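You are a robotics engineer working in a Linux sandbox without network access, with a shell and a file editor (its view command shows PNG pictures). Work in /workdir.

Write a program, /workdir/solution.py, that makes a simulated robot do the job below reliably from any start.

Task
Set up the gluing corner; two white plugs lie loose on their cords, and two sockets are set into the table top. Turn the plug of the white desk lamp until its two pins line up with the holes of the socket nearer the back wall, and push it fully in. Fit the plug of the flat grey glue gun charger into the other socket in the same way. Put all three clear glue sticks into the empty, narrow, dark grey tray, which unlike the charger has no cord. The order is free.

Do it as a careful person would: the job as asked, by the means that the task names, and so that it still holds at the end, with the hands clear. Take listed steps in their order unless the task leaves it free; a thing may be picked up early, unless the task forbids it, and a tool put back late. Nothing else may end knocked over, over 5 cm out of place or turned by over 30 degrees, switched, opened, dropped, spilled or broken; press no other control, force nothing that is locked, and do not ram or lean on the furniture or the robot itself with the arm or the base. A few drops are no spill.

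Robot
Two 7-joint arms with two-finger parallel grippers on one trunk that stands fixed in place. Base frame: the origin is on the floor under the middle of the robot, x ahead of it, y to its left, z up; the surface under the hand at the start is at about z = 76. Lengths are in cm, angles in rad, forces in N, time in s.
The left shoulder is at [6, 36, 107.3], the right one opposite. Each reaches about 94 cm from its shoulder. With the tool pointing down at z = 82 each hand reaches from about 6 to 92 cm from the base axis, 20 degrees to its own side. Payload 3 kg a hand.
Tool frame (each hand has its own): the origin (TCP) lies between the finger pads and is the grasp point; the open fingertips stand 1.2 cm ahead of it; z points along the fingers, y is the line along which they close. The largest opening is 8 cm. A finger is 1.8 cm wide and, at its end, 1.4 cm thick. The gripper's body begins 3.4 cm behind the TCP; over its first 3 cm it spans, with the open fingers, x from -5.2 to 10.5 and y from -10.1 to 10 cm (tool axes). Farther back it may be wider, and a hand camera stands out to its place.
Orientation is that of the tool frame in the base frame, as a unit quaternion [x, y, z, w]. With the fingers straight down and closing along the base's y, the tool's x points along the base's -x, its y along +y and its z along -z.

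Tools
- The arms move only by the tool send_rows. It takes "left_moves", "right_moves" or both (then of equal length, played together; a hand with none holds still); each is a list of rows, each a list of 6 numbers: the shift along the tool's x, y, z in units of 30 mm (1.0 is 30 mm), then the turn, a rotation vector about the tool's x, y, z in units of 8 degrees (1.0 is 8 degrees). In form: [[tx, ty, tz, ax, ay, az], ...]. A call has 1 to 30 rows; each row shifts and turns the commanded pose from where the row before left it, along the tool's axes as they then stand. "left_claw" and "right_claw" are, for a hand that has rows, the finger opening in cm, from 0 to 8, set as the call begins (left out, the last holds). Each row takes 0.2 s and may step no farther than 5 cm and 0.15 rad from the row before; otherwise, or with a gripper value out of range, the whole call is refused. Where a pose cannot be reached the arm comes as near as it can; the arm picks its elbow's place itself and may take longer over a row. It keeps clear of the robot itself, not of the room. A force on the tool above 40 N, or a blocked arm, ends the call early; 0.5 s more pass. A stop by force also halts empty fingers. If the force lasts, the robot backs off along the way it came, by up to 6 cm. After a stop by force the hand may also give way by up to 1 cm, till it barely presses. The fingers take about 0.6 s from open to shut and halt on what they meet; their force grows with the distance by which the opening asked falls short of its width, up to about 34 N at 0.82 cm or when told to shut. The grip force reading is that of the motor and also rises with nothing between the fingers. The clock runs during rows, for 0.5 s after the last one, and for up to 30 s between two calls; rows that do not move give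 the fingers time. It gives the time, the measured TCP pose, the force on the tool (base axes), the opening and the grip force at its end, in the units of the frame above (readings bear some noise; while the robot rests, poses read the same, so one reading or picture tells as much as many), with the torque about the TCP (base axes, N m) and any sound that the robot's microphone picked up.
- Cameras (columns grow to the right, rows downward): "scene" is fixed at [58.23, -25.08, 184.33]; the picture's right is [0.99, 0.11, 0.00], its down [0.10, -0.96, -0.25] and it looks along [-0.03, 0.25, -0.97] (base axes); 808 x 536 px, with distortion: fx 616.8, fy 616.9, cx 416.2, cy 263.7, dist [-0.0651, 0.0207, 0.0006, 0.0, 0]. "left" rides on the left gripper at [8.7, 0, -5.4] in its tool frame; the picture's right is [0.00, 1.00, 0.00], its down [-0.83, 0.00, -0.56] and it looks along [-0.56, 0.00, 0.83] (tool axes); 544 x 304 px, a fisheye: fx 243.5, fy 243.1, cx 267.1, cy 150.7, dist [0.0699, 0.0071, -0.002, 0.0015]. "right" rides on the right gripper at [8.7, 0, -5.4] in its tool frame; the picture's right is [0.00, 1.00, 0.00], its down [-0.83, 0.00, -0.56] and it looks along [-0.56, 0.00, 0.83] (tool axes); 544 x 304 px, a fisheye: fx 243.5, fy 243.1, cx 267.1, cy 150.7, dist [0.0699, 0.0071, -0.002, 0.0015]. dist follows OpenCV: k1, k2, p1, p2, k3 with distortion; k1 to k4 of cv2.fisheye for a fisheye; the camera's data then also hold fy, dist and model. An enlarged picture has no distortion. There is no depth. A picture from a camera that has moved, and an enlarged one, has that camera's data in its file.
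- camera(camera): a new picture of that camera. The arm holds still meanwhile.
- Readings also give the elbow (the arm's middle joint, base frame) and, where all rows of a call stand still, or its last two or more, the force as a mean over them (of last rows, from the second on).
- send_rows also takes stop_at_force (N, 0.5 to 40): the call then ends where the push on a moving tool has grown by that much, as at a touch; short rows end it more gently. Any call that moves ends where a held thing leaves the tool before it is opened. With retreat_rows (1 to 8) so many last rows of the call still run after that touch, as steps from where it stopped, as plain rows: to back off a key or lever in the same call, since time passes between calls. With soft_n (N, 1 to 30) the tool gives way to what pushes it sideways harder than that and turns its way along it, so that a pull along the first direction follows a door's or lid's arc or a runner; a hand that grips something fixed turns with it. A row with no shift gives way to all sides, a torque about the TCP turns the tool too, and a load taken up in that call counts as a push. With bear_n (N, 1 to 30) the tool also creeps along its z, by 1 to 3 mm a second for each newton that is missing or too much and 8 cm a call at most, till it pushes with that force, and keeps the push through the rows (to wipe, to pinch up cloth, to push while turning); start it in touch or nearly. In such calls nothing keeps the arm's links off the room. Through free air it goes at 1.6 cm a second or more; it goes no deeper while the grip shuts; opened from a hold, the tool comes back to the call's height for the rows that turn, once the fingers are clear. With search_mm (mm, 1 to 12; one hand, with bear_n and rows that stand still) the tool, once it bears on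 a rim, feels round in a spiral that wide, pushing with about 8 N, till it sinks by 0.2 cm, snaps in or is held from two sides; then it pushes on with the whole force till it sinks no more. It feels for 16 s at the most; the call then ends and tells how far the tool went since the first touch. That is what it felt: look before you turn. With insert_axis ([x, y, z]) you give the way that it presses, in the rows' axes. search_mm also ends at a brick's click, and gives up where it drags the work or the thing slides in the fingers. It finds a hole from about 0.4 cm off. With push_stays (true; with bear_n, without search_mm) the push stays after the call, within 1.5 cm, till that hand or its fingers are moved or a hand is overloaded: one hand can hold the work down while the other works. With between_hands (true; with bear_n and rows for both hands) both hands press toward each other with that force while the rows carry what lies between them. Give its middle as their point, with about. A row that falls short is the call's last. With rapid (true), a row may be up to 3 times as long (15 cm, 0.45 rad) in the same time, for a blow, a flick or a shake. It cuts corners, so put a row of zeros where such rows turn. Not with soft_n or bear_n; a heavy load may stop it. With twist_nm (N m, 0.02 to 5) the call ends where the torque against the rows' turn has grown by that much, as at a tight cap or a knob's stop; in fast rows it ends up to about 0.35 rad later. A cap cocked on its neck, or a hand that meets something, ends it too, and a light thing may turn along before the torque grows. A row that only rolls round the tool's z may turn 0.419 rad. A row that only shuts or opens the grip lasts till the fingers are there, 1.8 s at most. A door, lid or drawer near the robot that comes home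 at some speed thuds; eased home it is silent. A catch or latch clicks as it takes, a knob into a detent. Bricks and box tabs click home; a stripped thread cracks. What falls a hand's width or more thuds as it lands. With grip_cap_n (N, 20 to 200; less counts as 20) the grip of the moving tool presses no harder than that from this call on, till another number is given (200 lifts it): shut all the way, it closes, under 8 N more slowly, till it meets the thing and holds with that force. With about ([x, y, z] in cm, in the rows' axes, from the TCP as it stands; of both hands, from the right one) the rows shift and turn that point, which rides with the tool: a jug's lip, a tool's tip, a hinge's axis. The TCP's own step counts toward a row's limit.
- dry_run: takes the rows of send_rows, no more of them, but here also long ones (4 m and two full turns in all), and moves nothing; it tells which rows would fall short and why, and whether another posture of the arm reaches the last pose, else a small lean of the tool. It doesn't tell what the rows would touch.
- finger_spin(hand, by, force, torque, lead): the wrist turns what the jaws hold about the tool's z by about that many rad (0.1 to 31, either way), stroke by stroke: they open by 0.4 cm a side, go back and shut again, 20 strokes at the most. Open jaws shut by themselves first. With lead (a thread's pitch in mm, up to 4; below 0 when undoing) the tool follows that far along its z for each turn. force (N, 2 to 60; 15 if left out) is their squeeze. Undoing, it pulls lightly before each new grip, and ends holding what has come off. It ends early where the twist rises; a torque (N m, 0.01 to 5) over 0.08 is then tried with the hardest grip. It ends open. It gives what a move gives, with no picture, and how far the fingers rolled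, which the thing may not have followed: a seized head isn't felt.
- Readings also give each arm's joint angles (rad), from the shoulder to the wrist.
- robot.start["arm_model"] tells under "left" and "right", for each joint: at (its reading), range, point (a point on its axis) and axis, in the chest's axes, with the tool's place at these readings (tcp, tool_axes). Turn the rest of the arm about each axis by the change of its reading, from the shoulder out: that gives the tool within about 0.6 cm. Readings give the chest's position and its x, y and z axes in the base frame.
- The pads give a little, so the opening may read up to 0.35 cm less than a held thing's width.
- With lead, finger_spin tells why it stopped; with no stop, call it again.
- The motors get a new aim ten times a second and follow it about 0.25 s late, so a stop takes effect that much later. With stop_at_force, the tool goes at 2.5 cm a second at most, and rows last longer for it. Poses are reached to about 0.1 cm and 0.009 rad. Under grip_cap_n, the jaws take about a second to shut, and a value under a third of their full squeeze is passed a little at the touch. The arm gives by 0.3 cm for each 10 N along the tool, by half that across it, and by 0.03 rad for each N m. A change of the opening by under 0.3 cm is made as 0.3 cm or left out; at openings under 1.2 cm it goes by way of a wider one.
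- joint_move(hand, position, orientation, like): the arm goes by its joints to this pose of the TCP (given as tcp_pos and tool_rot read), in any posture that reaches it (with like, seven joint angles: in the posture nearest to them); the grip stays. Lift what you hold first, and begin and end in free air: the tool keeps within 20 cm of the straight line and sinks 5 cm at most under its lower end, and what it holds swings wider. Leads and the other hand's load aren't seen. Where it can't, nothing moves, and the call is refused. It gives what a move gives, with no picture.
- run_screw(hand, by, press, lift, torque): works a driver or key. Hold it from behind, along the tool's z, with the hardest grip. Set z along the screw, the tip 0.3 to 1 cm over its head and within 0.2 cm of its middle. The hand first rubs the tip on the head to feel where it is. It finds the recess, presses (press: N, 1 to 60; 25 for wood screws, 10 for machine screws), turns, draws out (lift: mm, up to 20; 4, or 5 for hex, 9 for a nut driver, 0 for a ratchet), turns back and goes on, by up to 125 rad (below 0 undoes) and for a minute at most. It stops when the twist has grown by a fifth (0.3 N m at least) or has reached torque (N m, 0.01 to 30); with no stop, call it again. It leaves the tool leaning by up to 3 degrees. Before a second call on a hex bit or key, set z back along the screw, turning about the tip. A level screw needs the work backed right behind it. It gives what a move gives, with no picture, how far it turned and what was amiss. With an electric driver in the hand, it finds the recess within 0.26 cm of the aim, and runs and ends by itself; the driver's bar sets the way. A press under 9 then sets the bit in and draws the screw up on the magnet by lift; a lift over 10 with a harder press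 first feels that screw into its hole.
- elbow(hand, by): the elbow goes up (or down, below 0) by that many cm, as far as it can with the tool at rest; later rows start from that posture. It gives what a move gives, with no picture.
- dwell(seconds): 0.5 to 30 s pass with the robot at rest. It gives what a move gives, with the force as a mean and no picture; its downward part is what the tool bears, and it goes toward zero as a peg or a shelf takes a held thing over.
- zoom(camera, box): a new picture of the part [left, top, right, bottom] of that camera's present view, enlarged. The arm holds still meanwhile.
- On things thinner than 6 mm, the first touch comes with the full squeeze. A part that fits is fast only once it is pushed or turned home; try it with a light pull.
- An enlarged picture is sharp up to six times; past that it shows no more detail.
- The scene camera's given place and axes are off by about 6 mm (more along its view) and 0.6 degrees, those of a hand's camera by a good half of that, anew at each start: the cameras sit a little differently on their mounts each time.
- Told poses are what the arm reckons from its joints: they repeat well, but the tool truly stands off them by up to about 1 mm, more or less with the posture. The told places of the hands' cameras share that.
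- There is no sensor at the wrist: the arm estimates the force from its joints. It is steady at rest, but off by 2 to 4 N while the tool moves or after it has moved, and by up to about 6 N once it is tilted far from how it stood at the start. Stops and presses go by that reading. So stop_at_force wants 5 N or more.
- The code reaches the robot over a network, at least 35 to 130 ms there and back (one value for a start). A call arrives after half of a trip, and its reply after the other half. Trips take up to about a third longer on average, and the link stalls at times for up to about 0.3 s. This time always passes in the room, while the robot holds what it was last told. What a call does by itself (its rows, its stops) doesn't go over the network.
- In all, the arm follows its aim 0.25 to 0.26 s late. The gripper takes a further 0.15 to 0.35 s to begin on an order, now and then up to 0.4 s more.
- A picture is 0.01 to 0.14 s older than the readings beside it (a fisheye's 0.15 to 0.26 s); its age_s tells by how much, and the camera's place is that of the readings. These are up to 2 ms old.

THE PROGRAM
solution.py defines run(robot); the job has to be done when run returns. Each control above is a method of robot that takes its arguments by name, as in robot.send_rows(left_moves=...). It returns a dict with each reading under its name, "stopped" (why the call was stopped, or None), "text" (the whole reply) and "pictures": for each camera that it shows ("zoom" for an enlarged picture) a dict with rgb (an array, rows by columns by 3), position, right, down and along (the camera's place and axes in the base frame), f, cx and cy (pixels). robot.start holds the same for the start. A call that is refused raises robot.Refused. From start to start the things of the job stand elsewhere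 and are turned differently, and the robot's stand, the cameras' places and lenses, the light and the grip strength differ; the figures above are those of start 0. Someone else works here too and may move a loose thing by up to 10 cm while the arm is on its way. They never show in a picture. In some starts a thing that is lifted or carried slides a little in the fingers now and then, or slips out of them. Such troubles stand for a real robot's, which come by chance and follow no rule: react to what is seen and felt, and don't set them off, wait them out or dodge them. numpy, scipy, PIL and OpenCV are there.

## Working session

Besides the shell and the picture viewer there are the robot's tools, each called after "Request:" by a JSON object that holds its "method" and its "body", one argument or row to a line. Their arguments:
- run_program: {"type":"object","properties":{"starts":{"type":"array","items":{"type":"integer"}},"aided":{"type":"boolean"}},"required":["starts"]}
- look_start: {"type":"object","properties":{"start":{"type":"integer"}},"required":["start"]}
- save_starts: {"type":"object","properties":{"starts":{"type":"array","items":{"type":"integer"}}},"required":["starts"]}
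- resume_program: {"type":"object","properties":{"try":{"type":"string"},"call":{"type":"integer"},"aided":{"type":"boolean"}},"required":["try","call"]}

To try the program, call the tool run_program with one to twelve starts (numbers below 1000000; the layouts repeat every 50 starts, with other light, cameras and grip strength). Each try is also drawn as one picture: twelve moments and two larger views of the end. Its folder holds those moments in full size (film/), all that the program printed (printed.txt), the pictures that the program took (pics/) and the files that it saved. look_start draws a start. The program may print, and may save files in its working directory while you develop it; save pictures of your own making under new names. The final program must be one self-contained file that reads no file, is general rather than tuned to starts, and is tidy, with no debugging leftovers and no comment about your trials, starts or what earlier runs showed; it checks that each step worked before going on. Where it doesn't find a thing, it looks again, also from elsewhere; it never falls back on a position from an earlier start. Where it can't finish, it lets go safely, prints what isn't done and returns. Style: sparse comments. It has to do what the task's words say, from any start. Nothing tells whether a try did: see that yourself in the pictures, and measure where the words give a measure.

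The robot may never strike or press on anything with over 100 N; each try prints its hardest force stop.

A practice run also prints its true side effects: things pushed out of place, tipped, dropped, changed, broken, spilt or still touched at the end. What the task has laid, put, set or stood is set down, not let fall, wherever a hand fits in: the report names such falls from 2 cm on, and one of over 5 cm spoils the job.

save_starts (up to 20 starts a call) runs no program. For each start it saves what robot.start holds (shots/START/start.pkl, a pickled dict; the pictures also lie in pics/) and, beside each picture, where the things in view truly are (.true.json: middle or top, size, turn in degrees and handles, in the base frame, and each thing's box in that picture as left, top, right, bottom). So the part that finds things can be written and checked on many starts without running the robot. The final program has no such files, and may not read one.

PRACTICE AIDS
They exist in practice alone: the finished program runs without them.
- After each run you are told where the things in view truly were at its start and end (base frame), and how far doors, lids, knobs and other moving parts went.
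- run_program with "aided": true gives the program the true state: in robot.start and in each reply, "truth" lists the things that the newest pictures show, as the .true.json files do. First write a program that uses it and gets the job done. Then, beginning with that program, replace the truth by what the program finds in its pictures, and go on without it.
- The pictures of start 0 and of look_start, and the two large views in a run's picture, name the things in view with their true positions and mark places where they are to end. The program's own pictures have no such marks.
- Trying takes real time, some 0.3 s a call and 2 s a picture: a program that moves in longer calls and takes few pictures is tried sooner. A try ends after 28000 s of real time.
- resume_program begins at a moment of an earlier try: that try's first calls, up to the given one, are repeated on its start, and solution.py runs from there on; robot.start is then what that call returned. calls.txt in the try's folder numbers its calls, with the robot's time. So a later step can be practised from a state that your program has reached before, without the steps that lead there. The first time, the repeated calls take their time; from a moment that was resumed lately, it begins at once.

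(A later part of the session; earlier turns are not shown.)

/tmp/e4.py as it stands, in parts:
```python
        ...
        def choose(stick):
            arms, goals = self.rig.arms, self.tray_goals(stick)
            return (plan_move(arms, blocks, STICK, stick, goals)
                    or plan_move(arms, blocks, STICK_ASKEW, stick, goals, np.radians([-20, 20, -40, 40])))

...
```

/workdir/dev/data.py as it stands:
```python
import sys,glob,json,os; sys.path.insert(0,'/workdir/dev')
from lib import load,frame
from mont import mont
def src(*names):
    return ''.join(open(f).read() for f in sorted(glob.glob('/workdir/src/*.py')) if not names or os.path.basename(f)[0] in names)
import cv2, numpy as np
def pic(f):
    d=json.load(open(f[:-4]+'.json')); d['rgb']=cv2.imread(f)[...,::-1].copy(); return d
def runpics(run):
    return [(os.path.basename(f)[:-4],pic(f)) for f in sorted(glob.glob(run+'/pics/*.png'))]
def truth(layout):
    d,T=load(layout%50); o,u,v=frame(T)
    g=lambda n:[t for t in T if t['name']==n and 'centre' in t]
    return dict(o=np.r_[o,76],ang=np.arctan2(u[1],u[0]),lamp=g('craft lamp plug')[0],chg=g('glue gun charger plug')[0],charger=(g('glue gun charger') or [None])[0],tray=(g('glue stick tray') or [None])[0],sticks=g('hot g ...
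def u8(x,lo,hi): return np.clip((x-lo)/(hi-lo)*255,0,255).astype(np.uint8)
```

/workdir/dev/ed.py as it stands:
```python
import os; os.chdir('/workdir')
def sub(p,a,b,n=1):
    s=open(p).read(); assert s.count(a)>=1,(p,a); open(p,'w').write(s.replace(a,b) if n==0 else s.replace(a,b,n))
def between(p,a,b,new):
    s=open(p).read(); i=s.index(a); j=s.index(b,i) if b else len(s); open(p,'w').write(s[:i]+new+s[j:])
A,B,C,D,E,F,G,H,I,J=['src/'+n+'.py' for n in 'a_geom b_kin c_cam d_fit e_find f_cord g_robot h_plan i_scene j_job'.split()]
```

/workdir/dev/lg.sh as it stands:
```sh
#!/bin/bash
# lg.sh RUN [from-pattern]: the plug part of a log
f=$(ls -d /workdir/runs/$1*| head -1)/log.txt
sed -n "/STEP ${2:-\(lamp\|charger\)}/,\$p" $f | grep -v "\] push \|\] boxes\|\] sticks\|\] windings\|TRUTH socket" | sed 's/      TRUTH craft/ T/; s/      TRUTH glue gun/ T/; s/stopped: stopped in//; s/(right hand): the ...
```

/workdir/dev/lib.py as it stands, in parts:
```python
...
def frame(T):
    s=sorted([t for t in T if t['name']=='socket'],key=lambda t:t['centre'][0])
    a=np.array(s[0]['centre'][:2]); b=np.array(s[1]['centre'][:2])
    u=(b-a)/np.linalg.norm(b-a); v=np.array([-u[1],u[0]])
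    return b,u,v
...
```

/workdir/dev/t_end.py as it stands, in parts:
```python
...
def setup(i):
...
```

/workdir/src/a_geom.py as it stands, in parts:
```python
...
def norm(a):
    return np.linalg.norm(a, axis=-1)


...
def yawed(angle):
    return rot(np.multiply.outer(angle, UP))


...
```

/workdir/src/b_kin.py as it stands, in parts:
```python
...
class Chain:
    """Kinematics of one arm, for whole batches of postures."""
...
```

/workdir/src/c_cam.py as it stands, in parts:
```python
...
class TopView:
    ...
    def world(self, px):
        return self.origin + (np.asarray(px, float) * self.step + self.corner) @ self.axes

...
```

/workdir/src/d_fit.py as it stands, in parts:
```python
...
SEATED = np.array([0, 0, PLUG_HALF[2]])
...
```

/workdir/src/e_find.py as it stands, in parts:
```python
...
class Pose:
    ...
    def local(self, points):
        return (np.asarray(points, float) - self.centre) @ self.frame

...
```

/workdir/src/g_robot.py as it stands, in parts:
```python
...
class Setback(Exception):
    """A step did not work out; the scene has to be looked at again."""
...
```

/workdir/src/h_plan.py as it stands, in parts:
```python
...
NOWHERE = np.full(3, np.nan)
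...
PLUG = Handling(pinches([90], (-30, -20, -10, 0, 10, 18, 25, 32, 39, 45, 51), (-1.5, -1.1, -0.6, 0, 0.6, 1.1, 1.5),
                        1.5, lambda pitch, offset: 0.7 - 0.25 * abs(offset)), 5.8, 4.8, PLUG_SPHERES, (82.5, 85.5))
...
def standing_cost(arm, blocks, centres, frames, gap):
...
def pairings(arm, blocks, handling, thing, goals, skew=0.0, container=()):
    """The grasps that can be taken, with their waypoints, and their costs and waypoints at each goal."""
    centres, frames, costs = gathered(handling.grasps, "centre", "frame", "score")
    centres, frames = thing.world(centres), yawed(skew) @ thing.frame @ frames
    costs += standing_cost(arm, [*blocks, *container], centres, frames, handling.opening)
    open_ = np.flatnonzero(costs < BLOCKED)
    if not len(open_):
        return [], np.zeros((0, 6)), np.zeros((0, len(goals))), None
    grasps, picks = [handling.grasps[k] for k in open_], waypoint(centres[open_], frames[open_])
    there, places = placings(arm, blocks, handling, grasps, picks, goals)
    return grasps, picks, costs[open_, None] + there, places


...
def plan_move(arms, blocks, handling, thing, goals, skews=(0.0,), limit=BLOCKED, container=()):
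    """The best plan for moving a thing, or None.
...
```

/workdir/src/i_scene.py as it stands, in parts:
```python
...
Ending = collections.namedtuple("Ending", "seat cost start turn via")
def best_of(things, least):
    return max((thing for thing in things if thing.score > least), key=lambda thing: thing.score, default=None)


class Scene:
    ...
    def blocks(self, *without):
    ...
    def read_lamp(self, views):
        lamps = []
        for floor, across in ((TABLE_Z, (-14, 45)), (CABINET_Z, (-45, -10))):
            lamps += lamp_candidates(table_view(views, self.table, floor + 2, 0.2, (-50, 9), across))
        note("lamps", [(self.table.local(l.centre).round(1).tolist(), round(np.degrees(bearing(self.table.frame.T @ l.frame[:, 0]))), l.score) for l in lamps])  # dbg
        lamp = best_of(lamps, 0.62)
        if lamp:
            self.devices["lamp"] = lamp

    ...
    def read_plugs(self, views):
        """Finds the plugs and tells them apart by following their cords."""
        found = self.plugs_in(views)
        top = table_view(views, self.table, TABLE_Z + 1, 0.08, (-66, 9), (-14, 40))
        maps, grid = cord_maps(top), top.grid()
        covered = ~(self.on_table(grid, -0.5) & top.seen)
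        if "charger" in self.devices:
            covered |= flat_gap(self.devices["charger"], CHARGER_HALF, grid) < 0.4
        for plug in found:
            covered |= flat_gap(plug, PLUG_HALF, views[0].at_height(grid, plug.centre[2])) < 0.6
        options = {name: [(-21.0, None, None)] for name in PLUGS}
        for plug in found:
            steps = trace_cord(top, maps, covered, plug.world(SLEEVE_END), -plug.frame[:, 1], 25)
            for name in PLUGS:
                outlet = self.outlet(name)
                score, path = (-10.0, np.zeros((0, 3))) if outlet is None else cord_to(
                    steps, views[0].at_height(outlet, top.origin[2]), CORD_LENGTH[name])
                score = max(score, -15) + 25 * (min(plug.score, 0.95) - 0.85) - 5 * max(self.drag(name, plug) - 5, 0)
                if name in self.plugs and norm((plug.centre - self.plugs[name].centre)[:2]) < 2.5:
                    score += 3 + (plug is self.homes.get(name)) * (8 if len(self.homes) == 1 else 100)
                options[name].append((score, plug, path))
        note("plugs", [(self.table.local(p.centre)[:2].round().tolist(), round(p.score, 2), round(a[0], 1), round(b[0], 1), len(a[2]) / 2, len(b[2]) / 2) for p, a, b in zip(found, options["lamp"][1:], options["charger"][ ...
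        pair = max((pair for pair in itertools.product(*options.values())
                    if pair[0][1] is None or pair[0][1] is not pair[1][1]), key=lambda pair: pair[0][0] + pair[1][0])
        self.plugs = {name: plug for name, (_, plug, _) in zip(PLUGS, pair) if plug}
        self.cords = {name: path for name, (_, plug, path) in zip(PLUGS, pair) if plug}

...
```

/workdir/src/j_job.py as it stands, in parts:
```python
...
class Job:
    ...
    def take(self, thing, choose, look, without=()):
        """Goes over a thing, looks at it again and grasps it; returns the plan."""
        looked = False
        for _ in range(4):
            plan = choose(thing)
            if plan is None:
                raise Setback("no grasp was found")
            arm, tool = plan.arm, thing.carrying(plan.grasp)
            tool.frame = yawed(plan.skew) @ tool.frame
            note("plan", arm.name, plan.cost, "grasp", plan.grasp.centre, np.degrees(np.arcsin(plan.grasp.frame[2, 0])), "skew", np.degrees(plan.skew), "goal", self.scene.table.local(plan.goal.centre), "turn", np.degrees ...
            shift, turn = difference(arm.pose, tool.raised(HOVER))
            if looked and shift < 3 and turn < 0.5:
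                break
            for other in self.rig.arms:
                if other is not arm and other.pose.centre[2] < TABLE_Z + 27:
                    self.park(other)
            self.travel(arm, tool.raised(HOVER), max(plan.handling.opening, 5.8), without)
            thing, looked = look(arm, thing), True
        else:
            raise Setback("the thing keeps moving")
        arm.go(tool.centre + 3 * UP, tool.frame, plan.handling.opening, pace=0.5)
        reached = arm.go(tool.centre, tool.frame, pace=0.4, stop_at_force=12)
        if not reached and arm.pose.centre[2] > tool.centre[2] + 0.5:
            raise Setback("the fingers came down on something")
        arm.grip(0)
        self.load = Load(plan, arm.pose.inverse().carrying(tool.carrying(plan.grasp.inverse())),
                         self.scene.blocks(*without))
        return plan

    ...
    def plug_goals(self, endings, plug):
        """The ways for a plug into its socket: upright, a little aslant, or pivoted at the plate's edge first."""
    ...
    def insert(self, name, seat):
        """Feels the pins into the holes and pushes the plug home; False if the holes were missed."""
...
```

View /workdir/dev/a.png

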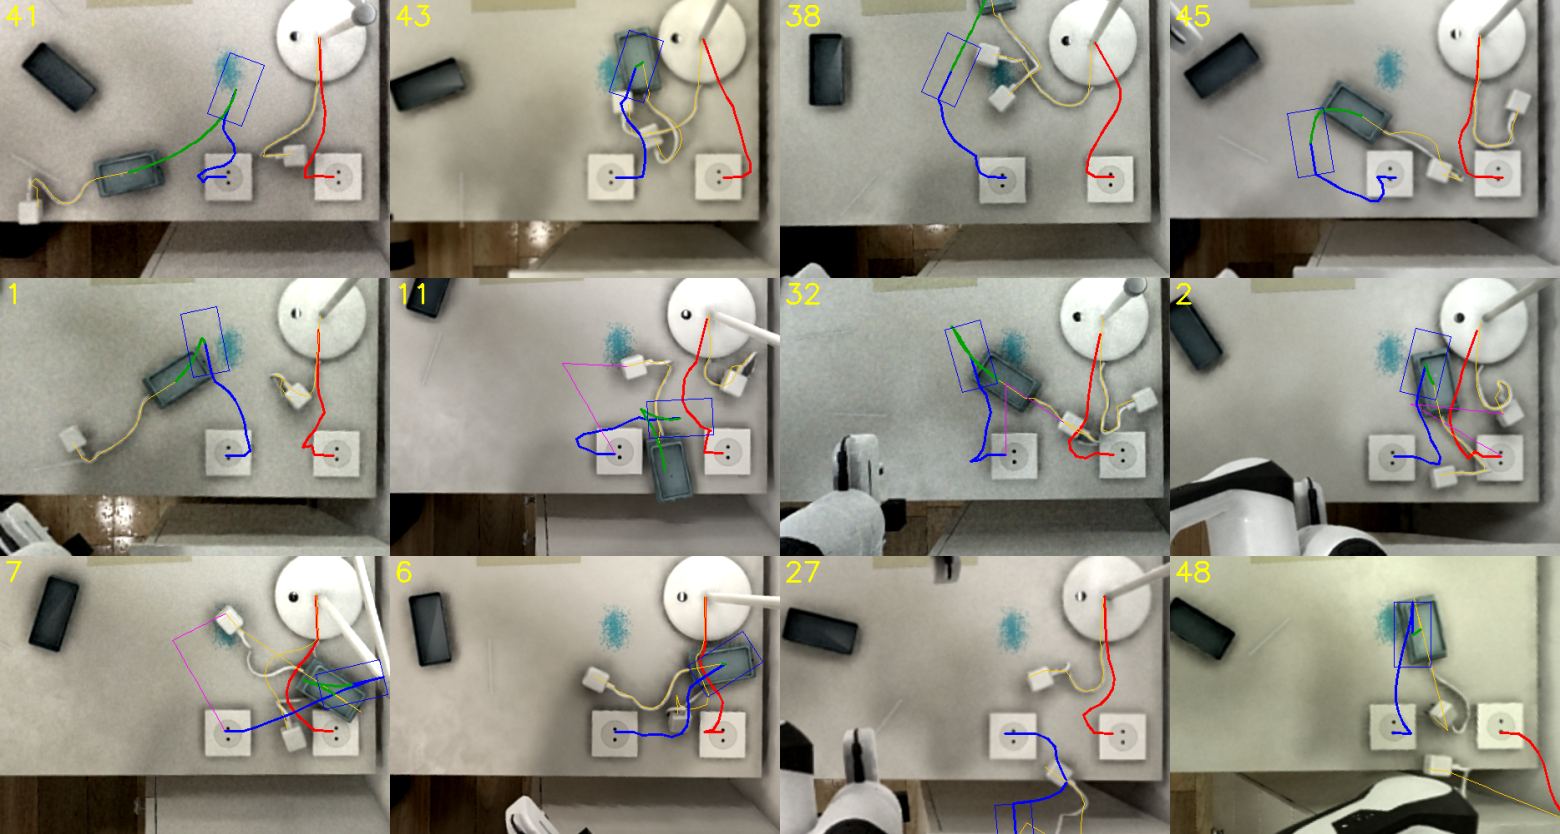

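```bash
cd /workdir && dev/lg.sh 021_start343 | grep -v "lamps\|travel\|held\|eased" | head -50; echo ======; dev/lg.sh 021_start345 charger 170| grep "STEP\|endings\|plan \|\] end\|plugs\|pressed\|SETBACK\|limit" | head -50
```

```text
[71 102s] STEP lamp
[71 102s] endings 0.43 ((84 0.43 0.43 [-8.68 6.64]) (-276 34.76 28.04 [-21.65 12.50]) (-96 25.82 25.82 [-8.68 6.64]) (264 10.94 10.94 [-8.68 6.64]))
[71 102s] plan right 9.87 grasp [0.00 0.60 0.55] -10.00 skew 0.00 goal [-6.39 0.00 1.99] turn 84.21
[73 122s] plug seen [0.14 0.04 -0.02] 0.53 2.96
[73 122s]  T lamp plug err [-0.08 0.10 0.02] z 78.10 yaw err 0.30 tilt 2.96 true 1
[73 122s] plan right 9.60 grasp [0.00 0.60 0.55] -10.00 skew 0.00 goal [-6.39 0.00 1.99] turn 84.45
[77 129s]  T lamp plug err [-0.02 0.17 0.03] z 78.20 yaw err -0.22 tilt 1.10 true 1
[79 131s]  T lamp plug err [-0.08 0.08 0.08] z 80.60 yaw err -0.11 tilt 1.87 true 1
[79 131s] carry cost 8.39 0.49 turn 83.72
[79 131s] pivot tilt 28.65 via [nan nan nan]
[81 138s]  T lamp plug err [-0.08 0.13 0.03] z 80.10 yaw err 0.71 tilt 28.15 true 28
[83 142s] pivoted [-16.05 -1.15 1.56] [-0.41 0.17 -0.03] lean [20.44 33.68] rel [-0.23 -55.71 -0.16]
[86 145s]  T lamp plug err [-0.11 0.16 -0.00] z 81.10 yaw err -0.18 tilt 6.04 true 7
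[86 145s] carry cost 4.36 0.18 turn -0.04
[86 145s] seat tilt 5.16 via [nan nan nan]
[88 147s] socket seen [-0.15 0.00 0.00] -0.22 0.73
[89 147s]  T lamp plug err [-0.25 0.01 -0.37] z 82.20 yaw err 0.83 tilt 2.95 true 4
[91 150s]  T lamp plug err [-0.17 0.08 -0.05] z 80.90 yaw err -0.10 tilt 3.58 true 6
[95 156s]     row 7  changed by as much as was asked; the commanded pose now l
[95 156s] touch 0.58 [0.83 -2.24 2.45]
[105 169s]  T lamp plug err [-0.21 0.03 -0.04] z 78.20 yaw err -0.44 tilt 3.85 true 4
[105 169s] end 0.89 [25.39 4.34 -1.36] False
[107 174s] press lean -50.00
[112 182s]     row 10  changed by as much as was asked; the commanded pose now 
[112 182s] press touch [0.17 0.05 0.57] [-0.70 -1.10 9.72]
[117 189s]    text: heard: snap
[119 193s] pressed [0.12 -0.09 -0.04] True
[122 195s] press seen [0.07 -0.04 0.04] 0.42
[122 195s]  T lamp plug err [-0.19 0.07 -0.01] z 77.20 yaw err -0.69 tilt 0.00 true 0
[131 202s] plugs (((-0.00 -0.00) 1.00 3.80 -12.50 22.50 25.00) ((-4.00 7.00) 0.85 -14.30 -15.10 19.00 21.50) ((-6.00 16.00) 0.65 -17.90 -14.70 20.00 1
[131 202s]  T lamp plug err [-0.26 0.11 -0.05] z 77.20 yaw err -0.25 tilt 0.00 true 0
[131 202s]  T charger plug err [-1.78 8.59 0.32] z 77.70 yaw err 0.32 tilt 22.74 true 43
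[134 202s] STEP sticks
[134 202s] plan right 2.39 grasp [0.00 0.00 1.27] 30.00 skew 0.00 goal [-52.32 15.90 0.55] turn -10.45
[135 224s]    text: right hand out of reach, approached as far as the arm can: row 29 (row 29: the arm would meet the other arm; short by 3.1 cm and 0
[135 224s] SETBACK the arm met something on its way
[144 231s] plugs (((-0.00 -0.00) 1.00 4.20 -12.50 22.50 25.00) ((-4.00 7.00) 0.84 -14.30 -15.30 20.00 21.00) ((-6.00 16.00) 0.66 -17.70 -11.50 20.00 1
[144 231s]  T lamp plug err [-0.26 0.11 -0.05] z 77.20 yaw err -0.25 tilt 0.00 true 0
[144 231s]  T charger plug err [-1.78 8.58 0.31] z 77.70 yaw err 0.51 tilt 22.72 true 43
[147 231s] STEP charger
[147 231s] endings 1.38 ((12 1.38 1.38 [-12.97 7.78]) (-348 13.19 13.19 [-12.97 7.78]) (-168 1.66 1.66 [-12.97 7.78]) (192 9.83 9.83 [-12.97 7.78]))
[147 231s] plan right 16.79 grasp [-0.71 0.71 0.40] 52.00 skew 0.00 goal [-10.20 10.88 1.99] turn 0.00
[150 259s] plug seen [0.52 -1.17 -0.02] 0.26 21.37
[150 259s]  T charger plug err [-0.68 7.05 0.28] z 77.70 yaw err -15.58 tilt 21.37 true 43
[150 259s] SETBACK the plug is not where it was
[160 268s] plugs (((-0.00 -0.00) 1.00 3.30 -12.50 23.00 25.00) ((-4.00 7.00) 0.84 -14.30 -15.10 20.00 21.50) ((4.00 -5.00) 0.58 -20.00 -21.80 23.00 25
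[160 268s]  T lamp plug err [-0.26 0.11 -0.05] z 77.20 yaw err -0.25 tilt 0.00 true 0
[160 268s]  T charger plug err [-0.18 0.15 -0.03] z 77.70 yaw err -179.17 tilt 42.75 true 43
[163 268s] STEP charger
[163 268s] endings 14.55 ((-168 16.45 16.45 [-11.58 3.66]) (192 20.02 20.02 [-11.58 3.66]) (12 14.55 14.55 [-11.58 3.66]) (-348 22.58 22.58 [-11.58 3.
======
[137 209s] STEP charger
[137 209s] endings 5.48 ((14 8.65 8.65 [-14.96 0.23]) (-346 22.46 22.46 [-14.96 0.23]) (-166 16.21 16.21 [-14.96 0.23]) (194 5.48 5.48 [-14.96 0.23]))
[137 209s] plan right 1.15 grasp [0.00 0.00 0.70] -10.00 skew 0.00 goal [-19.50 0.00 1.20] turn 193.84
[139 229s] plan right 0.43 grasp [0.00 0.00 0.70] -10.00 skew 0.00 goal [-19.50 0.00 1.20] turn 194.85
[161 264s] end 1.85 [6.37 -1.79 4.65] True
[171 273s] plugs (((-1.00 -0.00) 1.00 -50.80 -34.10 21.50 18.00) ((-20.00 -0.00) 1.00 -71.10 99.60 12.00 17.50) ((-3.00 2.00) 0.64 -57.50 -81.90 25.00 17.50) ((-22.00 2.0
[181 292s] plugs (((-1.00 -0.00) 1.00 -50.80 -34.10 21.50 18.00) ((-20.00 -0.00) 1.00 -71.10 99.10 10.00 18.00) ((-9.00 20.00) 0.62 -20.80 -81.30 8.50 9.50) ((-31.00 2.00
[181 292s] STEP lamp
[181 292s] endings 21.54 ((-32 26.81 26.81 [-4.49 10.09]) (328 63.20 63.20 [-4.49 10.09]) (148 21.54 21.54 [-4.49 10.09]) (-212 37.71 37.71 [-4.49 10.09]))
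[181 292s] plan right 11.34 grasp [0.00 0.60 0.55] 39.00 skew 11.00 goal [0.00 0.00 1.20] turn -32.40
[183 307s] SETBACK the plug is not where it was
[191 315s] plugs (((-1.00 -0.00) 1.00 -50.80 -34.20 21.50 18.50) ((-20.00 -0.00) 1.00 -71.10 99.10 10.50 17.50) ((4.00 -6.00) 0.64 -72.90 -91.70 21.50 12.50) ((-3.00 2.00
[200 332s] plugs (((-1.00 -0.00) 1.00 -50.80 -34.20 21.50 19.50) ((-20.00 -0.00) 1.00 -71.10 98.90 7.00 18.00) ((-32.00 2.00) 0.61 -64.70 -18.10 5.00 19.50) ((-20.00 18.0
[206 346s] plugs (((-1.00 -0.00) 1.00 -50.80 -34.20 23.00 15.00) ((-20.00 -0.00) 1.00 -71.10 98.90 12.00 19.50) ((-26.00 3.00) 0.65 -90.70 -10.10 21.50 15.50) ((-31.00 3.
[213 359s] plugs (((-1.00 -0.00) 1.00 -50.80 -34.20 21.50 19.50) ((-20.00 -0.00) 1.00 -71.10 98.80 21.50 17.50) ((-2.00 -6.00) 0.63 -95.80 -93.60 19.00 3.00) ((-7.00 5.00
[217 370s] plugs (((-1.00 -0.00) 1.00 -50.80 -34.20 22.00 18.00) ((-20.00 -0.00) 1.00 -71.10 98.00 21.50 16.50) ((-0.00 24.00) 0.64 -20.20 -128.60 5.50 5.50))
[217 370s] STEP lamp
[217 370s] endings 25.77 ((-49 28.78 28.78 [-0.01 12.16]) (311 68.16 68.16 [-0.01 12.16]) (131 25.77 25.77 [-0.01 12.16]) (-229 27.93 27.93 [-0.01 12.16]))
[217 370s] SETBACK no grasp was found
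[225 379s] plugs (((-1.00 -0.00) 1.00 -50.80 -34.30 21.50 18.50) ((-20.00 -0.00) 1.00 -71.10 99.10 12.00 17.00) ((-3.00 2.00) 0.64 -57.40 -81.90 25.00 17.00) ((-22.00 2.0
[234 396s] plugs (((-1.00 -0.00) 1.00 -50.80 -34.30 21.50 13.50) ((-20.00 -0.00) 1.00 -71.10 99.10 9.00 18.00) ((-31.00 2.00) 0.58 -64.20 -20.50 5.00 19.00) ((-19.00 19.0
[241 411s] plugs (((-1.00 -0.00) 1.00 -50.80 -34.30 23.00 15.50) ((-20.00 -0.00) 1.00 -71.10 98.70 12.50 19.50) ((-31.00 3.00) 0.64 -89.00 -14.50 13.50 17.50) ((-26.00 3.
[249 426s] plugs (((-1.00 -0.00) 1.00 -50.80 -34.30 21.50 18.50) ((-20.00 -0.00) 1.00 -71.10 98.60 21.50 17.00) ((-5.00 1.00) 0.57 -79.10 -49.90 21.50 17.50) ((-30.00 2.0
[253 436s] plugs (((-1.00 -0.00) 1.00 -50.80 -34.30 21.50 18.50) ((-20.00 -0.00) 1.00 -71.10 98.90 21.50 16.00) ((0.00 24.00) 0.65 -20.10 -129.20 5.50 5.50))
[253 436s] STEP lamp
[253 436s] endings 26.20 ((-50 28.02 28.02 [0.06 12.20]) (310 68.93 68.93 [0.06 12.20]) (130 26.20 26.20 [0.06 12.20]) (-230 27.45 27.45 [0.06 12.20]))
[253 436s] SETBACK no grasp was found
[266 459s] plugs (((-1.00 -0.00) 1.00 -50.80 -34.20 21.50 19.00) ((-20.00 -0.00) 1.00 -71.10 98.60 11.00 17.00) ((4.00 -6.00) 0.66 -72.60 -91.60 21.50 13.00) ((-3.00 2.00
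[275 478s] plugs (((-1.00 -0.00) 1.00 -50.80 -34.20 21.50 19.00) ((-20.00 -0.00) 1.00 -71.10 98.50 9.50 18.00) ((-31.00 2.00) 0.58 -67.50 -16.80 5.00 19.50) ((-5.00 13.00
[281 492s] plugs (((-1.00 -0.00) 1.00 -50.80 -34.20 23.00 15.50) ((-20.00 -0.00) 1.00 -71.10 98.40 12.50 19.50) ((-30.00 3.00) 0.59 -90.10 -16.00 21.50 15.50))
[286 502s] plugs (((-1.00 -0.00) 1.00 -50.80 -34.20 21.50 15.00) ((-21.00 0.00) 0.72 -58.40 -15.30 20.00 21.00) ((-2.00 22.00) 0.69 -19.00 -104.20 21.50 8.00) ((-25.00 4.
[286 502s] STEP charger
[286 502s] endings 3.07 ((3 3.07 3.07 [-20.29 0.23]) (-357 13.31 13.31 [-20.29 0.23]) (-177 4.29 4.29 [-20.29 0.23]) (183 17.15 17.15 [-20.29 0.23]))
[286 502s] plan right 0.34 grasp [0.00 0.00 0.70] 0.00 skew 0.00 goal [-19.50 0.00 1.20] turn 3.31
[289 519s] plan right 0.37 grasp [0.00 0.00 0.70] 0.00 skew 0.00 goal [-19.50 0.00 1.20] turn 180.00
[314 557s] end 1.25 [10.74 0.32 -8.77] False
[324 572s]     row 2  passed its limit at 67 N (the readings are from after the
[324 572s] pressed [0.24 -0.16 0.65] False
[327 575s] SETBACK the plug does not go fully in
[335 581s] plugs (((-1.00 -0.00) 1.00 -50.80 -12.50 21.50 18.00) ((-20.00 -0.00) 0.78 -58.70 -11.40 20.00 18.00) ((4.00 -6.00) 0.64 -73.00 -52.20 21.50 13.00) ((-3.00 2.0
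[337 581s] STEP charger
[337 581s] endings 5.25 ((1 14.86 14.86 [-19.78 -0.08]) (-359 8.78 8.78 [-19.78 -0.08]) (-179 5.25 5.25 [-19.78 -0.08]) (181 31.65 31.65 [-19.78 -0.08]))
[337 581s] plan right 0.97 grasp [0.00 0.00 0.70] -10.00 skew 0.00 goal [-19.50 0.00 1.20] turn -178.94
[339 600s] plan right 0.48 grasp [0.00 0.00 0.70] 10.00 skew 0.00 goal [-19.50 0.00 1.20] turn -179.34
[362 635s] end 1.47 [7.95 0.26 5.64] False
[377 657s] pressed [-0.39 0.24 0.45] False
[380 659s] SETBACK the plug does not go fully in
[388 662s] plugs (((-1.00 -0.00) 1.00 -50.80 -34.90 21.50 18.00) ((-20.00 -0.00) 0.77 -77.30 -8.40 12.00 17.50) ((-22.00 2.00) 0.66 -54.70 -13.60 5.00 18.50) ((-3.00 2.00
[390 662s] STEP charger
[390 662s] endings 4.24 ((177 41.38 22.66 [-19.50 13.00]) (-183 17.75 17.75 [-19.78 -0.08]) (-3 4.24 4.24 [-19.78 -0.08]) (357 53.92 33.28 [-19.50 25.00]))
```

```bash
cd /workdir && for r in 336 341 344 343 337; do echo "=== $r"; grep -B7 "SETBACK the arm met\|SETBACK the fingers came\|SETBACK the thing keeps" runs/021_start$r/log.txt | cut -c1-170; done; cd dev; python3 - <<'E'
from replay import *
for i in [1,11,32,2,9,12,44,8,28,7]:
    T=truth(i); c=np.array(T['start']['chest position']); p=np.array(T['lamp']['centre']); tb=Pose(T['o']+[0,0,.9],yawed(T['ang']))
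    sh=[Chain(T['start']['arm_model'][n],c).shoulder for n in ('right','left')]
    print(i,p,tb.local(p)[:2],[round(norm((p-s)[:2]),1) for s in sh],'sock',[round(norm((T['o']-s)[:2]),1) for s in sh],[tb.local(s)[:2] for s in sh],sh[0][2])
E
```

```text
=== 336
[24 40s] tray [-0.25 0.04 0.00] 0.65 0.56
[24 40s]       TRUTH glue stick tray err [0.28 -0.06 0.10] z 76.90 yaw err 1.58 tilt 0.00 true 0
[24 40s]       TRUTH hot glue stick err [0.17 -0.08 0.03] z 80.10 yaw err -1.31 tilt 0.28 true 0
[30 45s] plan right 1.24 grasp [0.00 0.00 1.27] 30.00 skew 0.00 goal [-67.27 32.53 0.55] turn -5.42
[30 45s] travel right [25.52 23.57 84.62] 0.24
[31 48s]    text: right hand out of reach, approached as far as the arm can: row 5 (row 5: the arm would meet the other arm; short by 1.1 cm and 0.0 rad)
[32 49s]    text: right hand out of reach, approached as far as the arm can: row 1 (row 1: the arm would meet the other arm; short by 4.6 cm and 0.035 rad)
[32 49s] SETBACK the arm met something on its way
=== 341
[26 39s]       TRUTH hot glue stick err [-0.09 0.29 -0.04] z 80.20 yaw err -0.12 tilt 0.24 true 0
[31 44s] plan left 1.40 grasp [0.00 0.00 1.17] -15.00 skew 0.00 goal [-49.68 17.77 0.55] turn -11.16
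[31 44s] travel left [41.87 -11.22 84.52] 0.30
[33 48s] sticks (((-53.80 1.60) 1.00) ((-53.70 1.70) 1.00) ((-59.10 -3.10) -0.17) ((-53.20 0.20) -0.38))
[33 48s]       TRUTH hot glue stick err [-0.17 -0.12 0.05] z 76.30 yaw err -0.50 tilt 0.00 true 0
[33 48s] plan left 1.14 grasp [0.00 0.00 1.17] -15.00 skew 0.00 goal [-49.68 17.77 0.55] turn -11.16
[35 52s]    stopped: stopped in row 2 (left hand): the force on the tool changed by as much as was asked; the commanded pose now li
[35 52s] SETBACK the fingers came down on something
=== 344
[74 112s]       TRUTH craft lamp plug err [0.22 0.02 0.28] z 78.10 yaw err 0.11 tilt 5.47 true 1
[74 112s] plan right 19.40 grasp [0.85 0.53 0.40] 42.00 skew 0.00 goal [-5.94 7.82 2.42] turn -30.00
[75 119s]    text: right hand out of reach, approached as far as the arm can: row 6 (row 6: joint 7 at its end (1 is at the shoulder); short by 0.3 cm and 0.035 rad)
[76 120s]    text: right hand out of reach, approached as far as the arm can: row 1 (row 1: joint 7 at its end (1 is at the shoulder); short by 0.7 cm and 0.087 rad)
[77 121s]    text: right hand out of reach, approached as far as the arm can: row 1 (row 1: joint 7 at its end (1 is at the shoulder); short by 0.8 cm and 0.035 rad)
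[78 122s]    text: right hand out of reach, approached as far as the arm can: row 1 (row 1: joint 7 at its end (1 is at the shoulder); short by 1.6 cm and 0.07 rad)
[79 122s]    text: right hand out of reach, approached as far as the arm can: row 1 (row 1: joint 7 at its end (1 is at the shoulder); short by 2.4 cm and 0.105 rad)
[79 122s] SETBACK the fingers came down on something
=== 343
[131 202s]       TRUTH craft lamp plug err [-0.26 0.11 -0.05] z 77.20 yaw err -0.25 tilt 0.00 true 0
[131 202s]       TRUTH glue gun charger plug err [-1.78 8.59 0.32] z 77.70 yaw err 0.32 tilt 22.74 true 43
[134 202s] sticks (((-26.60 24.80) -0.40) ((-54.40 20.20) 0.38) ((-53.90 12.20) 0.01) ((-71.50 61.00) 0.87) ((-29.90 18.10) -0.45) ((-55.40 55.40) 0.13) ((-31.70 10.90) -
[134 202s] STEP sticks
[134 202s] plan right 2.39 grasp [0.00 0.00 1.27] 30.00 skew 0.00 goal [-52.32 15.90 0.55] turn -10.45
[134 202s] travel right [30.81 42.91 84.62] 0.89
[135 224s]    text: right hand out of reach, approached as far as the arm can: row 29 (row 29: the arm would meet the other arm; short by 3.1 cm and 0.122 rad)
[135 224s] SETBACK the arm met something on its way
=== 337
[49 75s] travel left [50.80 29.21 84.52] 0.24
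[51 79s] sticks (((-67.20 26.70) 0.99) ((-67.20 26.70) 0.78) ((-62.80 34.40) 0.25) ((-57.90 24.90) -0.12))
[51 79s]       TRUTH hot glue stick err [0.26 -0.23 0.05] z 76.30 yaw err -0.50 tilt 0.00 true 0
[51 79s] plan left 2.58 grasp [0.00 0.00 1.17] -15.00 skew 0.00 goal [-64.20 21.44 0.55] turn 1.57
[51 79s] travel left [53.86 26.67 84.52] 0.06
[53 82s] sticks (((-68.10 26.60) 1.00) ((-68.30 27.00) 0.60) ((-64.90 25.10) 0.10) ((-68.30 13.30) 0.08))
[53 82s]       TRUTH hot glue stick err [-0.12 0.00 0.05] z 76.30 yaw err -0.50 tilt 0.00 true 0
[53 82s] SETBACK the thing keeps moving
1 [ 95.3 -23.3  78.1] [-7.36  9.9 ] [np.float64(90.2), np.float64(107.2)] sock [np.float64(88.3), np.float64(113.7)] [array([-66.11, -58.52]), array([-113.6,   -4.4])] 107.29
11 [ 97.7 -38.5  78.1] [ 0.27 12.87] [np.float64(91.7), np.float64(118.2)] sock [np.float64(82.4), np.float64(116.2)] [array([-60.86, -55.53]), array([-115.83,   -9.04])] 107.29
32 [97.4 -6.  78.1] [ 3.69 10.12] [np.float64(96.2), np.float64(100.6)] sock [np.float64(89.7), np.float64(101.7)] [array([-86.75, -22.69]), array([-88.97,  49.28])] 107.3
2 [ 92.2 -16.7  78.1] [0.43 7.7 ] [np.float64(88.3), np.float64(101.0)] sock [np.float64(85.7), np.float64(104.1)] [array([-83.03, -21.22]), array([-91.19,  50.32])] 107.3
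9 [ 96.1 -38.8  78.1] [2.27 8.65] [np.float64(90.1), np.float64(117.1)] sock [np.float64(83.3), np.float64(115.3)] [array([-69.57, -45.81]), array([-114.82,   10.2 ])] 107.29
12 [ 91.5 -10.8  78.1] [-4.91 12.58] [np.float64(89.1), np.float64(97.5)] sock [np.float64(90.3), np.float64(107.6)] [array([-88.39, -18.68]), array([-93.55,  53.14])] 107.29
44 [ 95.  -37.6  78.1] [-1.4 11.9] [np.float64(89.0), np.float64(115.5)] sock [np.float64(82.9), np.float64(117.0)] [array([-68.73, -46.31]), array([-116.79,    7.3 ])] 107.32
8 [ 95.3 -40.3  78.1] [2.66 7.72] [np.float64(89.4), np.float64(117.5)] sock [np.float64(82.7), np.float64(115.1)] [array([-68.51, -46.39]), array([-114.78,    8.77])] 107.28
28 [ 92.3 -17.2  78.1] [-17.25  24.3 ] [np.float64(88.3), np.float64(101.4)] sock [np.float64(84.6), np.float64(118.0)] [array([-71.31, -45.57]), array([-117.59,    9.59])] 107.3
7 [ 85.  -32.3  78.1] [-8.21  0.42] [np.float64(79.1), np.float64(104.4)] sock [np.float64(85.2), np.float64(112.7)] [array([-68.05, -51.32]), array([-112.53,    5.3 ])] 107.3
```

```bash
cd /workdir && grep "lamps\|table\|sockets" runs/021_start345/log.txt | head -8 | cut -c1-150; echo; grep -h "\] lamps" runs/019*/log.txt runs/021*/log.txt | sed 's/.*lamps (((//; s/)//g; s/(//g' | awk '{printf "%d,%d:%d %.1f | %.1f\n",$1,$2,($4+360)%360/10,$5,$10}' | sort | uniq -c | sort -k1nr | head -50; cat src/c_cam.py | head -75
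```

```text
[2 0s] table 1.06 0.78 0.83
[6 4s] sockets (0.69 0.74)
[7 4s] lamps (((-3.80 23.80 -0.90) 167 0.80) ((-13.60 -11.80 11.10) 163 0.23))
[14 11s] lamps (((-3.20 25.20 -0.90) 178 0.84) ((-37.20 -20.40 11.10) 147 0.35))
[64 92s] lamps (((-3.20 25.20 -0.90) 178 0.84) ((-36.80 -19.40 11.10) 156 0.30))
[84 135s] lamps (((-3.20 25.20 -0.90) 178 0.84) ((-30.80 -21.00 11.10) -76 0.29))
[131 209s] lamps (((-3.20 25.20 -0.90) 44 0.81) ((-33.20 -16.20 11.10) 43 0.39))
[169 273s] lamps (((-3.20 25.20 -0.90) 44 0.81) ((-10.00 -21.40 11.10) -10 0.31))

     37 -3,25:18 0.9 | 0.4
     22 -3,25:18 0.8 | 0.4
     22 -3,25:18 0.9 | 0.3
     14 -3,25:17 0.9 | 0.4
      9 -3,25:4 0.8 | 0.4
      8 -3,23:16 0.8 | 0.2
      6 -3,24:17 0.8 | 0.5
      5 -3,25:18 0.8 | 0.3
      4 -3,24:17 0.8 | 0.3
      4 -3,25:18 0.6 | 0.4
      3 -3,25:17 0.8 | 0.3
      3 -3,25:18 0.8 | 0.5
      3 -3,25:4 0.8 | 0.3
      3 -4,24:17 0.8 | 0.5
      2 -2,24:18 0.8 | 0.3
      2 -3,24:17 0.9 | 0.3
      2 -3,24:17 0.9 | 0.5
      2 -3,25:17 0.8 | 0.4
      2 -3,25:18 0.7 | 0.3
      2 -4,24:16 0.8 | 0.4
      2 -4,24:16 0.8 | 0.5
      1 -1,23:19 0.6 | 0.4
      1 -2,24:18 0.8 | 0.4
      1 -3,23:16 0.7 | 0.2
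      1 -3,23:17 0.7 | 0.2
      1 -3,24:16 0.8 | 0.2
      1 -3,24:16 0.8 | 0.5
      1 -3,24:17 0.8 | 0.4
      1 -3,25:17 0.8 | 0.5
      1 -3,25:18 0.6 | 0.3
      1 -3,25:18 0.9 | 0.5
      1 -3,25:4 0.8 | 0.5
      1 -4,23:16 0.8 | 0.2
      1 -4,23:16 0.8 | 0.5
      1 -4,24:16 0.9 | 0.3
# ---------------------------------------------------------------- pictures

class View:
    """One picture with its camera."""

    def __init__(self, data):
        self.rgb = data.get("rgb")
        self.position = np.array(data["position"], float)
        axes = np.array([data["right"], data["down"], data["along"]], float)
        self.axes = Rotation.from_matrix(axes).as_matrix()
        self.focal = np.array([data["f"], data.get("fy", data["f"])])
        self.centre = np.array([data["cx"], data["cy"]])
        self.model, self.dist = data.get("model"), data.get("dist")
        self.size = np.array(self.rgb.shape[1::-1])
        self.cache = {}

    def corrected(self, shift, turn):
        """Applies a mounting error, given in the camera's own axes."""
        view = copy.copy(self)
        view.position, view.axes = self.position + shift @ self.axes, rot(-turn) @ self.axes
        return view

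    def project(self, points):
        x, y, z = np.moveaxis((np.asarray(points, float) - self.position) @ self.axes.T, -1, 0)
        k = self.dist
        if self.model == "fisheye":
            r = np.maximum(np.hypot(x, y), 1e-9)
            t = np.arctan2(r, z)
            scale = t * (1 + k[0] * t ** 2 + k[1] * t ** 4 + k[2] * t ** 6 + k[3] * t ** 8) / r
            a, b = x * scale, y * scale
        else:
            z = np.maximum(z, 1e-3)
            a, b = x / z, y / z
            if self.model == "radial":
                r2 = np.minimum(a * a + b * b, 2.5)
                gain = 1 + k[0] * r2 + k[1] * r2 ** 2 + k[4] * r2 ** 3
                a, b = (a * gain + 2 * k[2] * a * b + k[3] * (r2 + 2 * a * a),
                        b * gain + k[2] * (r2 + 2 * b * b) + 2 * k[3] * a * b)
        return np.stack([a, b], -1) * self.focal + self.centre

    def shows(self, points, border=2):
        px = self.project(points)
        return ((px > border) & (px < self.size - 1 - border)).all(-1)

    def pixel(self, point):
        """Width of a pixel, in cm, at that point."""
        return abs(dot(np.asarray(point) - self.position, self.axes[2])) / self.focal[0]

    def at_height(self, points, z):
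        """Where the sight lines through these points meet the height z."""
        ray = np.asarray(points, float) - self.position
        return self.position + ray * ((z - self.position[2]) / ray[..., 2])[..., None]

    def log_grey(self, blur):
        blur = round(max(blur, 0.7), 1)
        if blur not in self.cache:
            grey = cv2.GaussianBlur(self.rgb.astype(np.float32).mean(2), (0, 0), blur)
            self.cache[blur] = np.log(grey + 6)
        return self.cache[blur]


def sample(image, px):
    flat = np.asarray(px, np.float32).reshape(-1, 2)
    padded = np.resize(flat, (len(flat) // 256 + 1, 256, 2))
    values = cv2.remap(image.astype(np.float32, copy=False), padded, None, cv2.INTER_LINEAR,
                       borderMode=cv2.BORDER_REPLICATE)
    return values.reshape(-1, *image.shape[2:])[:len(flat)].reshape(np.shape(px)[:-1] + image.shape[2:])


class TopView:
    """Pictures redrawn as seen from straight above, on the level plane through origin."""

    def __init__(self, views, origin, angle, x_range, y_range, step):
        self.origin, self.step, self.angle = np.asarray(origin, float), step, angle
        self.axes = yawed(angle).T[:2]
```

```bash
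cd /workdir && python3 - <<'E'
import sys; sys.path.insert(0,'dev')
from ed import *
sub(I,"""        lamp = best_of(lamps, 0.62)
        if lamp:
""","""        lamp, known = best_of(lamps, 0.62), self.devices.get("lamp")
        if lamp and not (known and norm(lamp.centre - known.centre) < 0.5):
""")
sub(I,"""                if name in self.plugs and norm((plug.centre - self.plugs[name].centre)[:2]) < 2.5:
                    score += 3 + (plug is self.homes.get(name)) * (8 if len(self.homes) == 1 else 100)
""","""                if plug is self.homes.get(name):
                    score = max(score, -15) + (10 if len(self.homes) == 1 else 100)
                elif name in self.plugs:
                    score += max(5 - 0.5 * norm((plug.centre - self.plugs[name].centre)[:2]), 0)
""")
sub(J,"""        looked = False
        for _ in range(4):
            plan = choose(thing)""","""        for looks in range(3):
            plan = choose(thing)""")
sub(J,"if looked and shift < 3","if looks and shift < 3")
sub(J,"""            thing, looked = look(arm, thing), True
        else:
            raise Setback("the thing keeps moving")
""","""            if looks < 2:
                thing = look(arm, thing)
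""")
sub(H,"""    costs += standing_cost(arm, [*blocks, *container], centres, frames, handling.opening)
""","""    costs += standing_cost(arm, [*blocks, *container], centres, frames, handling.opening)
    costs += 0.2 * max(-arm.side * thing.centre[1] - 0.2 * thing.centre[0], 0)
""")
E
cd dev; cat > t_far.py <<'E'
# is the far socket reachable with the charger's plug seated / with the lamp plug at a handy place?
from t_end import *
def show(pl,S): return 'NONE' if not pl else '%.1f p%d o%.1f%s'%(pl.cost,np.degrees(np.arcsin(pl.grasp.frame[2,0])),norm(pl.grasp.centre[:2]),' PIVOT'*bool(pl.goal.facing.any()))
def plan(i):
    J,S,V=setup(i); out=[]; arm=J.rig.arms[0]; sock=S.sockets['lamp']
    seats=[Pose(sock.world(SEATED), sock.frame @ yawed(q), 1.0) for q in (np.pi/2,-np.pi/2)]
    for seated in (0,1):
        S.plugs={'charger':Pose(S.sockets['charger'].world(SEATED),seats[0].frame)} if seated else {}
        B=S.blocks('charger')
        for seat in seats:
            P=Pose(sock.world([-9,3,2.1]),seat.frame)
            pl=plan_move([arm],B,PLUG,P,J.plug_goals([Ending(seat,0,P,0,NOWHERE)],P))
            out.append(show(pl,S))
    return '%d %.1f %s %s'%(i,norm((sock.centre-arm.chain.shoulder)[:2]),S.table.local(arm.chain.shoulder)[:2].round(),' | '.join(out))
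if __name__=='__main__':
  from multiprocessing import Pool
  with Pool(2) as p:
    for r in p.imap(plan,list(map(int,sys.argv[1:])) or range(50)): print(r,flush=True)
E
time OMP_NUM_THREADS=1 python3 t_far.py
```

```text
0 89.3 [-87. -18.] 3.1 p45 o0.6 | 3.1 p45 o0.6 | 4.7 p32 o0.6 | 4.7 p32 o0.6
1 88.3 [-66. -59.] 11.3 p32 o1.1 PIVOT | 11.3 p32 o1.1 PIVOT | 11.4 p32 o1.1 PIVOT | 11.4 p32 o1.1 PIVOT
2 85.7 [-83. -21.] 1.2 p-29 o0.0 | 1.2 p-29 o0.0 | 1.3 p32 o0.0 | 1.3 p32 o0.0
3 76.9 [-60. -48.] 0.4 p-10 o0.0 | 0.4 p-10 o0.0 | 0.4 p-10 o0.0 | 0.4 p-10 o0.0
4 90.2 [-90.  -9.] 5.1 p45 o1.1 | 5.1 p45 o1.1 | 7.0 p39 o0.6 | 7.0 p39 o0.6
5 90.5 [-89. -16.] 6.6 p45 o1.1 | 6.6 p45 o1.1 | 9.5 p39 o1.1 | 9.5 p39 o1.1
6 84.4 [-67. -51.] 1.2 p32 o0.0 | 1.2 p32 o0.0 | 1.2 p32 o0.0 | 1.2 p32 o0.0
7 85.2 [-68. -51.] 1.5 p32 o0.0 | 1.5 p32 o0.0 | 1.5 p32 o0.0 | 1.5 p32 o0.0
8 82.7 [-69. -46.] 0.9 p-19 o0.0 | 0.9 p-19 o0.0 | 0.9 p-19 o0.0 | 0.9 p-19 o0.0
9 83.3 [-70. -46.] 0.8 p-29 o0.0 | 0.8 p-29 o0.0 | 0.9 p32 o0.0 | 0.9 p32 o0.0
10 90.7 [-90.  -9.] 8.5 p39 o1.1 | 8.5 p39 o1.1 | 10.6 p39 o1.1 | 10.6 p39 o1.1
11 82.4 [-61. -56.] 0.9 p-29 o0.0 | 0.9 p-29 o0.0 | 0.9 p-19 o0.0 | 0.9 p-19 o0.0
12 90.3 [-88. -19.] 6.1 p45 o1.1 | 6.1 p45 o1.1 | 9.1 p39 o0.6 | 9.1 p39 o0.6
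13 86.9 [-86. -14.] 1.7 p39 o0.0 | 1.7 p39 o0.0 | 1.8 p32 o0.0 | 1.8 p32 o0.0
14 88.8 [-88. -12.] 2.6 p39 o0.6 | 2.6 p39 o0.6 | 3.1 p39 o0.0 | 3.1 p39 o0.0
15 76.1 [-65. -40.] 0.4 p-10 o0.0 | 0.4 p-10 o0.0 | 0.4 p-10 o0.0 | 0.4 p-10 o0.0
16 84.5 [-65. -54.] 1.3 p32 o0.0 | 1.3 p32 o0.0 | 1.3 p32 o0.0 | 1.3 p32 o0.0
17 84.6 [-84. -11.] 0.9 p-29 o0.0 | 0.9 p-29 o0.0 | 1.2 p32 o0.0 | 1.2 p32 o0.0
18 81.3 [-62. -52.] 0.7 p-19 o0.0 | 0.7 p-19 o0.0 | 0.7 p-19 o0.0 | 0.7 p-19 o0.0
19 78.8 [-67. -42.] 0.4 p-10 o0.0 | 0.4 p-10 o0.0 | 0.4 p-10 o0.0 | 0.4 p-10 o0.0
20 89.5 [-89. -10.] 3.2 p45 o0.6 | 3.2 p45 o0.6 | 5.0 p32 o0.6 | 5.0 p32 o0.6
21 87.5 [-85. -21.] 1.9 p39 o0.0 | 1.9 p39 o0.0 | 2.1 p32 o0.6 | 2.1 p32 o0.6
22 85.2 [-85.  -9.] 1.0 p-29 o0.0 | 1.0 p-29 o0.0 | 1.2 p32 o0.0 | 1.2 p32 o0.0
23 82.1 [-64. -52.] 0.7 p-19 o0.0 | 0.7 p-19 o0.0 | 0.7 p-19 o0.0 | 0.7 p-19 o0.0
24 77.8 [-66. -41.] 0.5 p-10 o0.0 | 0.5 p-10 o0.0 | 0.5 p-10 o0.0 | 0.5 p-10 o0.0
25 86.8 [-86.  -9.] 1.6 p39 o0.0 | 1.6 p39 o0.0 | 1.7 p32 o0.0 | 1.7 p32 o0.0
26 81.6 [-63. -52.] 0.6 p-19 o0.0 | 0.6 p-19 o0.0 | 0.6 p-19 o0.0 | 0.6 p-19 o0.0
27 87.7 [-87. -12.] 2.0 p39 o0.0 | 2.0 p39 o0.0 | 2.3 p32 o0.6 | 2.3 p32 o0.6
28 84.6 [-71. -46.] 1.1 p-29 o0.0 | 1.1 p-29 o0.0 | 1.1 p32 o0.0 | 1.1 p32 o0.0
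29 91.0 [-90. -11.] 10.6 p45 o1.1 | 10.6 p45 o1.1 | 13.2 p39 o1.1 | 13.2 p39 o1.1
30 89.2 [-87. -21.] 3.0 p45 o0.6 | 3.0 p45 o0.6 | 4.4 p39 o0.6 | 4.4 p39 o0.6
31 88.6 [-88. -13.] 2.5 p39 o0.6 | 2.5 p39 o0.6 | 3.0 p39 o0.0 | 3.0 p39 o0.0
32 89.7 [-87. -23.] 3.4 p45 o0.6 | 3.4 p45 o0.6 | 6.3 p39 o0.6 | 6.3 p39 o0.6
33 87.6 [-88.  -2.] 1.9 p39 o0.0 | 1.9 p39 o0.0 | 2.2 p32 o0.6 | 2.2 p32 o0.6
34 86.5 [-63. -59.] 3.1 p39 o0.0 | 3.1 p39 o0.0 | 3.5 p39 o0.0 | 3.5 p39 o0.0
35 76.7 [-64. -42.] 0.4 p-10 o0.0 | 0.4 p-10 o0.0 | 0.4 p-10 o0.0 | 0.4 p-10 o0.0
36 85.1 [-84. -13.] 1.0 p-29 o0.0 | 1.0 p-29 o0.0 | 1.2 p32 o0.0 | 1.2 p32 o0.0
37 82.0 [-63. -52.] 0.8 p-19 o0.0 | 0.8 p-19 o0.0 | 0.8 p-19 o0.0 | 0.8 p-19 o0.0
38 84.0 [-67. -51.] 1.1 p-29 o0.0 | 1.1 p-29 o0.0 | 1.1 p32 o0.0 | 1.1 p32 o0.0
39 86.5 [-85. -16.] 1.6 p39 o0.0 | 1.6 p39 o0.0 | 1.6 p32 o0.0 | 1.6 p32 o0.0
40 89.9 [-89. -15.] 4.0 p45 o0.6 | 4.0 p45 o0.6 | 6.5 p39 o0.6 | 6.5 p39 o0.6
41 77.7 [-67. -40.] 0.4 p-10 o0.0 | 0.4 p-10 o0.0 | 0.4 p-10 o0.0 | 0.4 p-10 o0.0
42 89.0 [-87. -20.] 2.8 p45 o0.6 | 2.8 p45 o0.6 | 4.2 p39 o0.6 | 4.2 p39 o0.6
43 90.0 [-88. -20.] 5.0 p45 o1.1 | 5.0 p45 o1.1 | 6.9 p39 o0.6 | 6.9 p39 o0.6
44 82.9 [-69. -46.] 0.8 p-29 o0.0 | 0.8 p-29 o0.0 | 0.9 p-19 o0.0 | 0.9 p-19 o0.0
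45 77.9 [-69. -36.] 0.5 p-10 o0.0 | 0.5 p-10 o0.0 | 0.5 p-10 o0.0 | 0.5 p-10 o0.0
46 90.5 [-90. -10.] 6.8 p45 o1.1 | 6.8 p45 o1.1 | 9.6 p39 o1.1 | 9.6 p39 o1.1
47 84.9 [-84. -13.] 1.0 p-29 o0.0 | 1.0 p-29 o0.0 | 1.1 p32 o0.0 | 1.1 p32 o0.0
48 85.8 [-85. -12.] 1.2 p-29 o0.0 | 1.2 p-29 o0.0 | 1.3 p32 o0.0 | 1.3 p32 o0.0
49 91.3 [-90. -13.] 13.9 p45 o1.1 | 13.9 p45 o1.1 | 17.3 p39 o1.1 | 17.3 p39 o1.1
real	1m53.615s
user	3m34.573s
sys	0m7.094s
```

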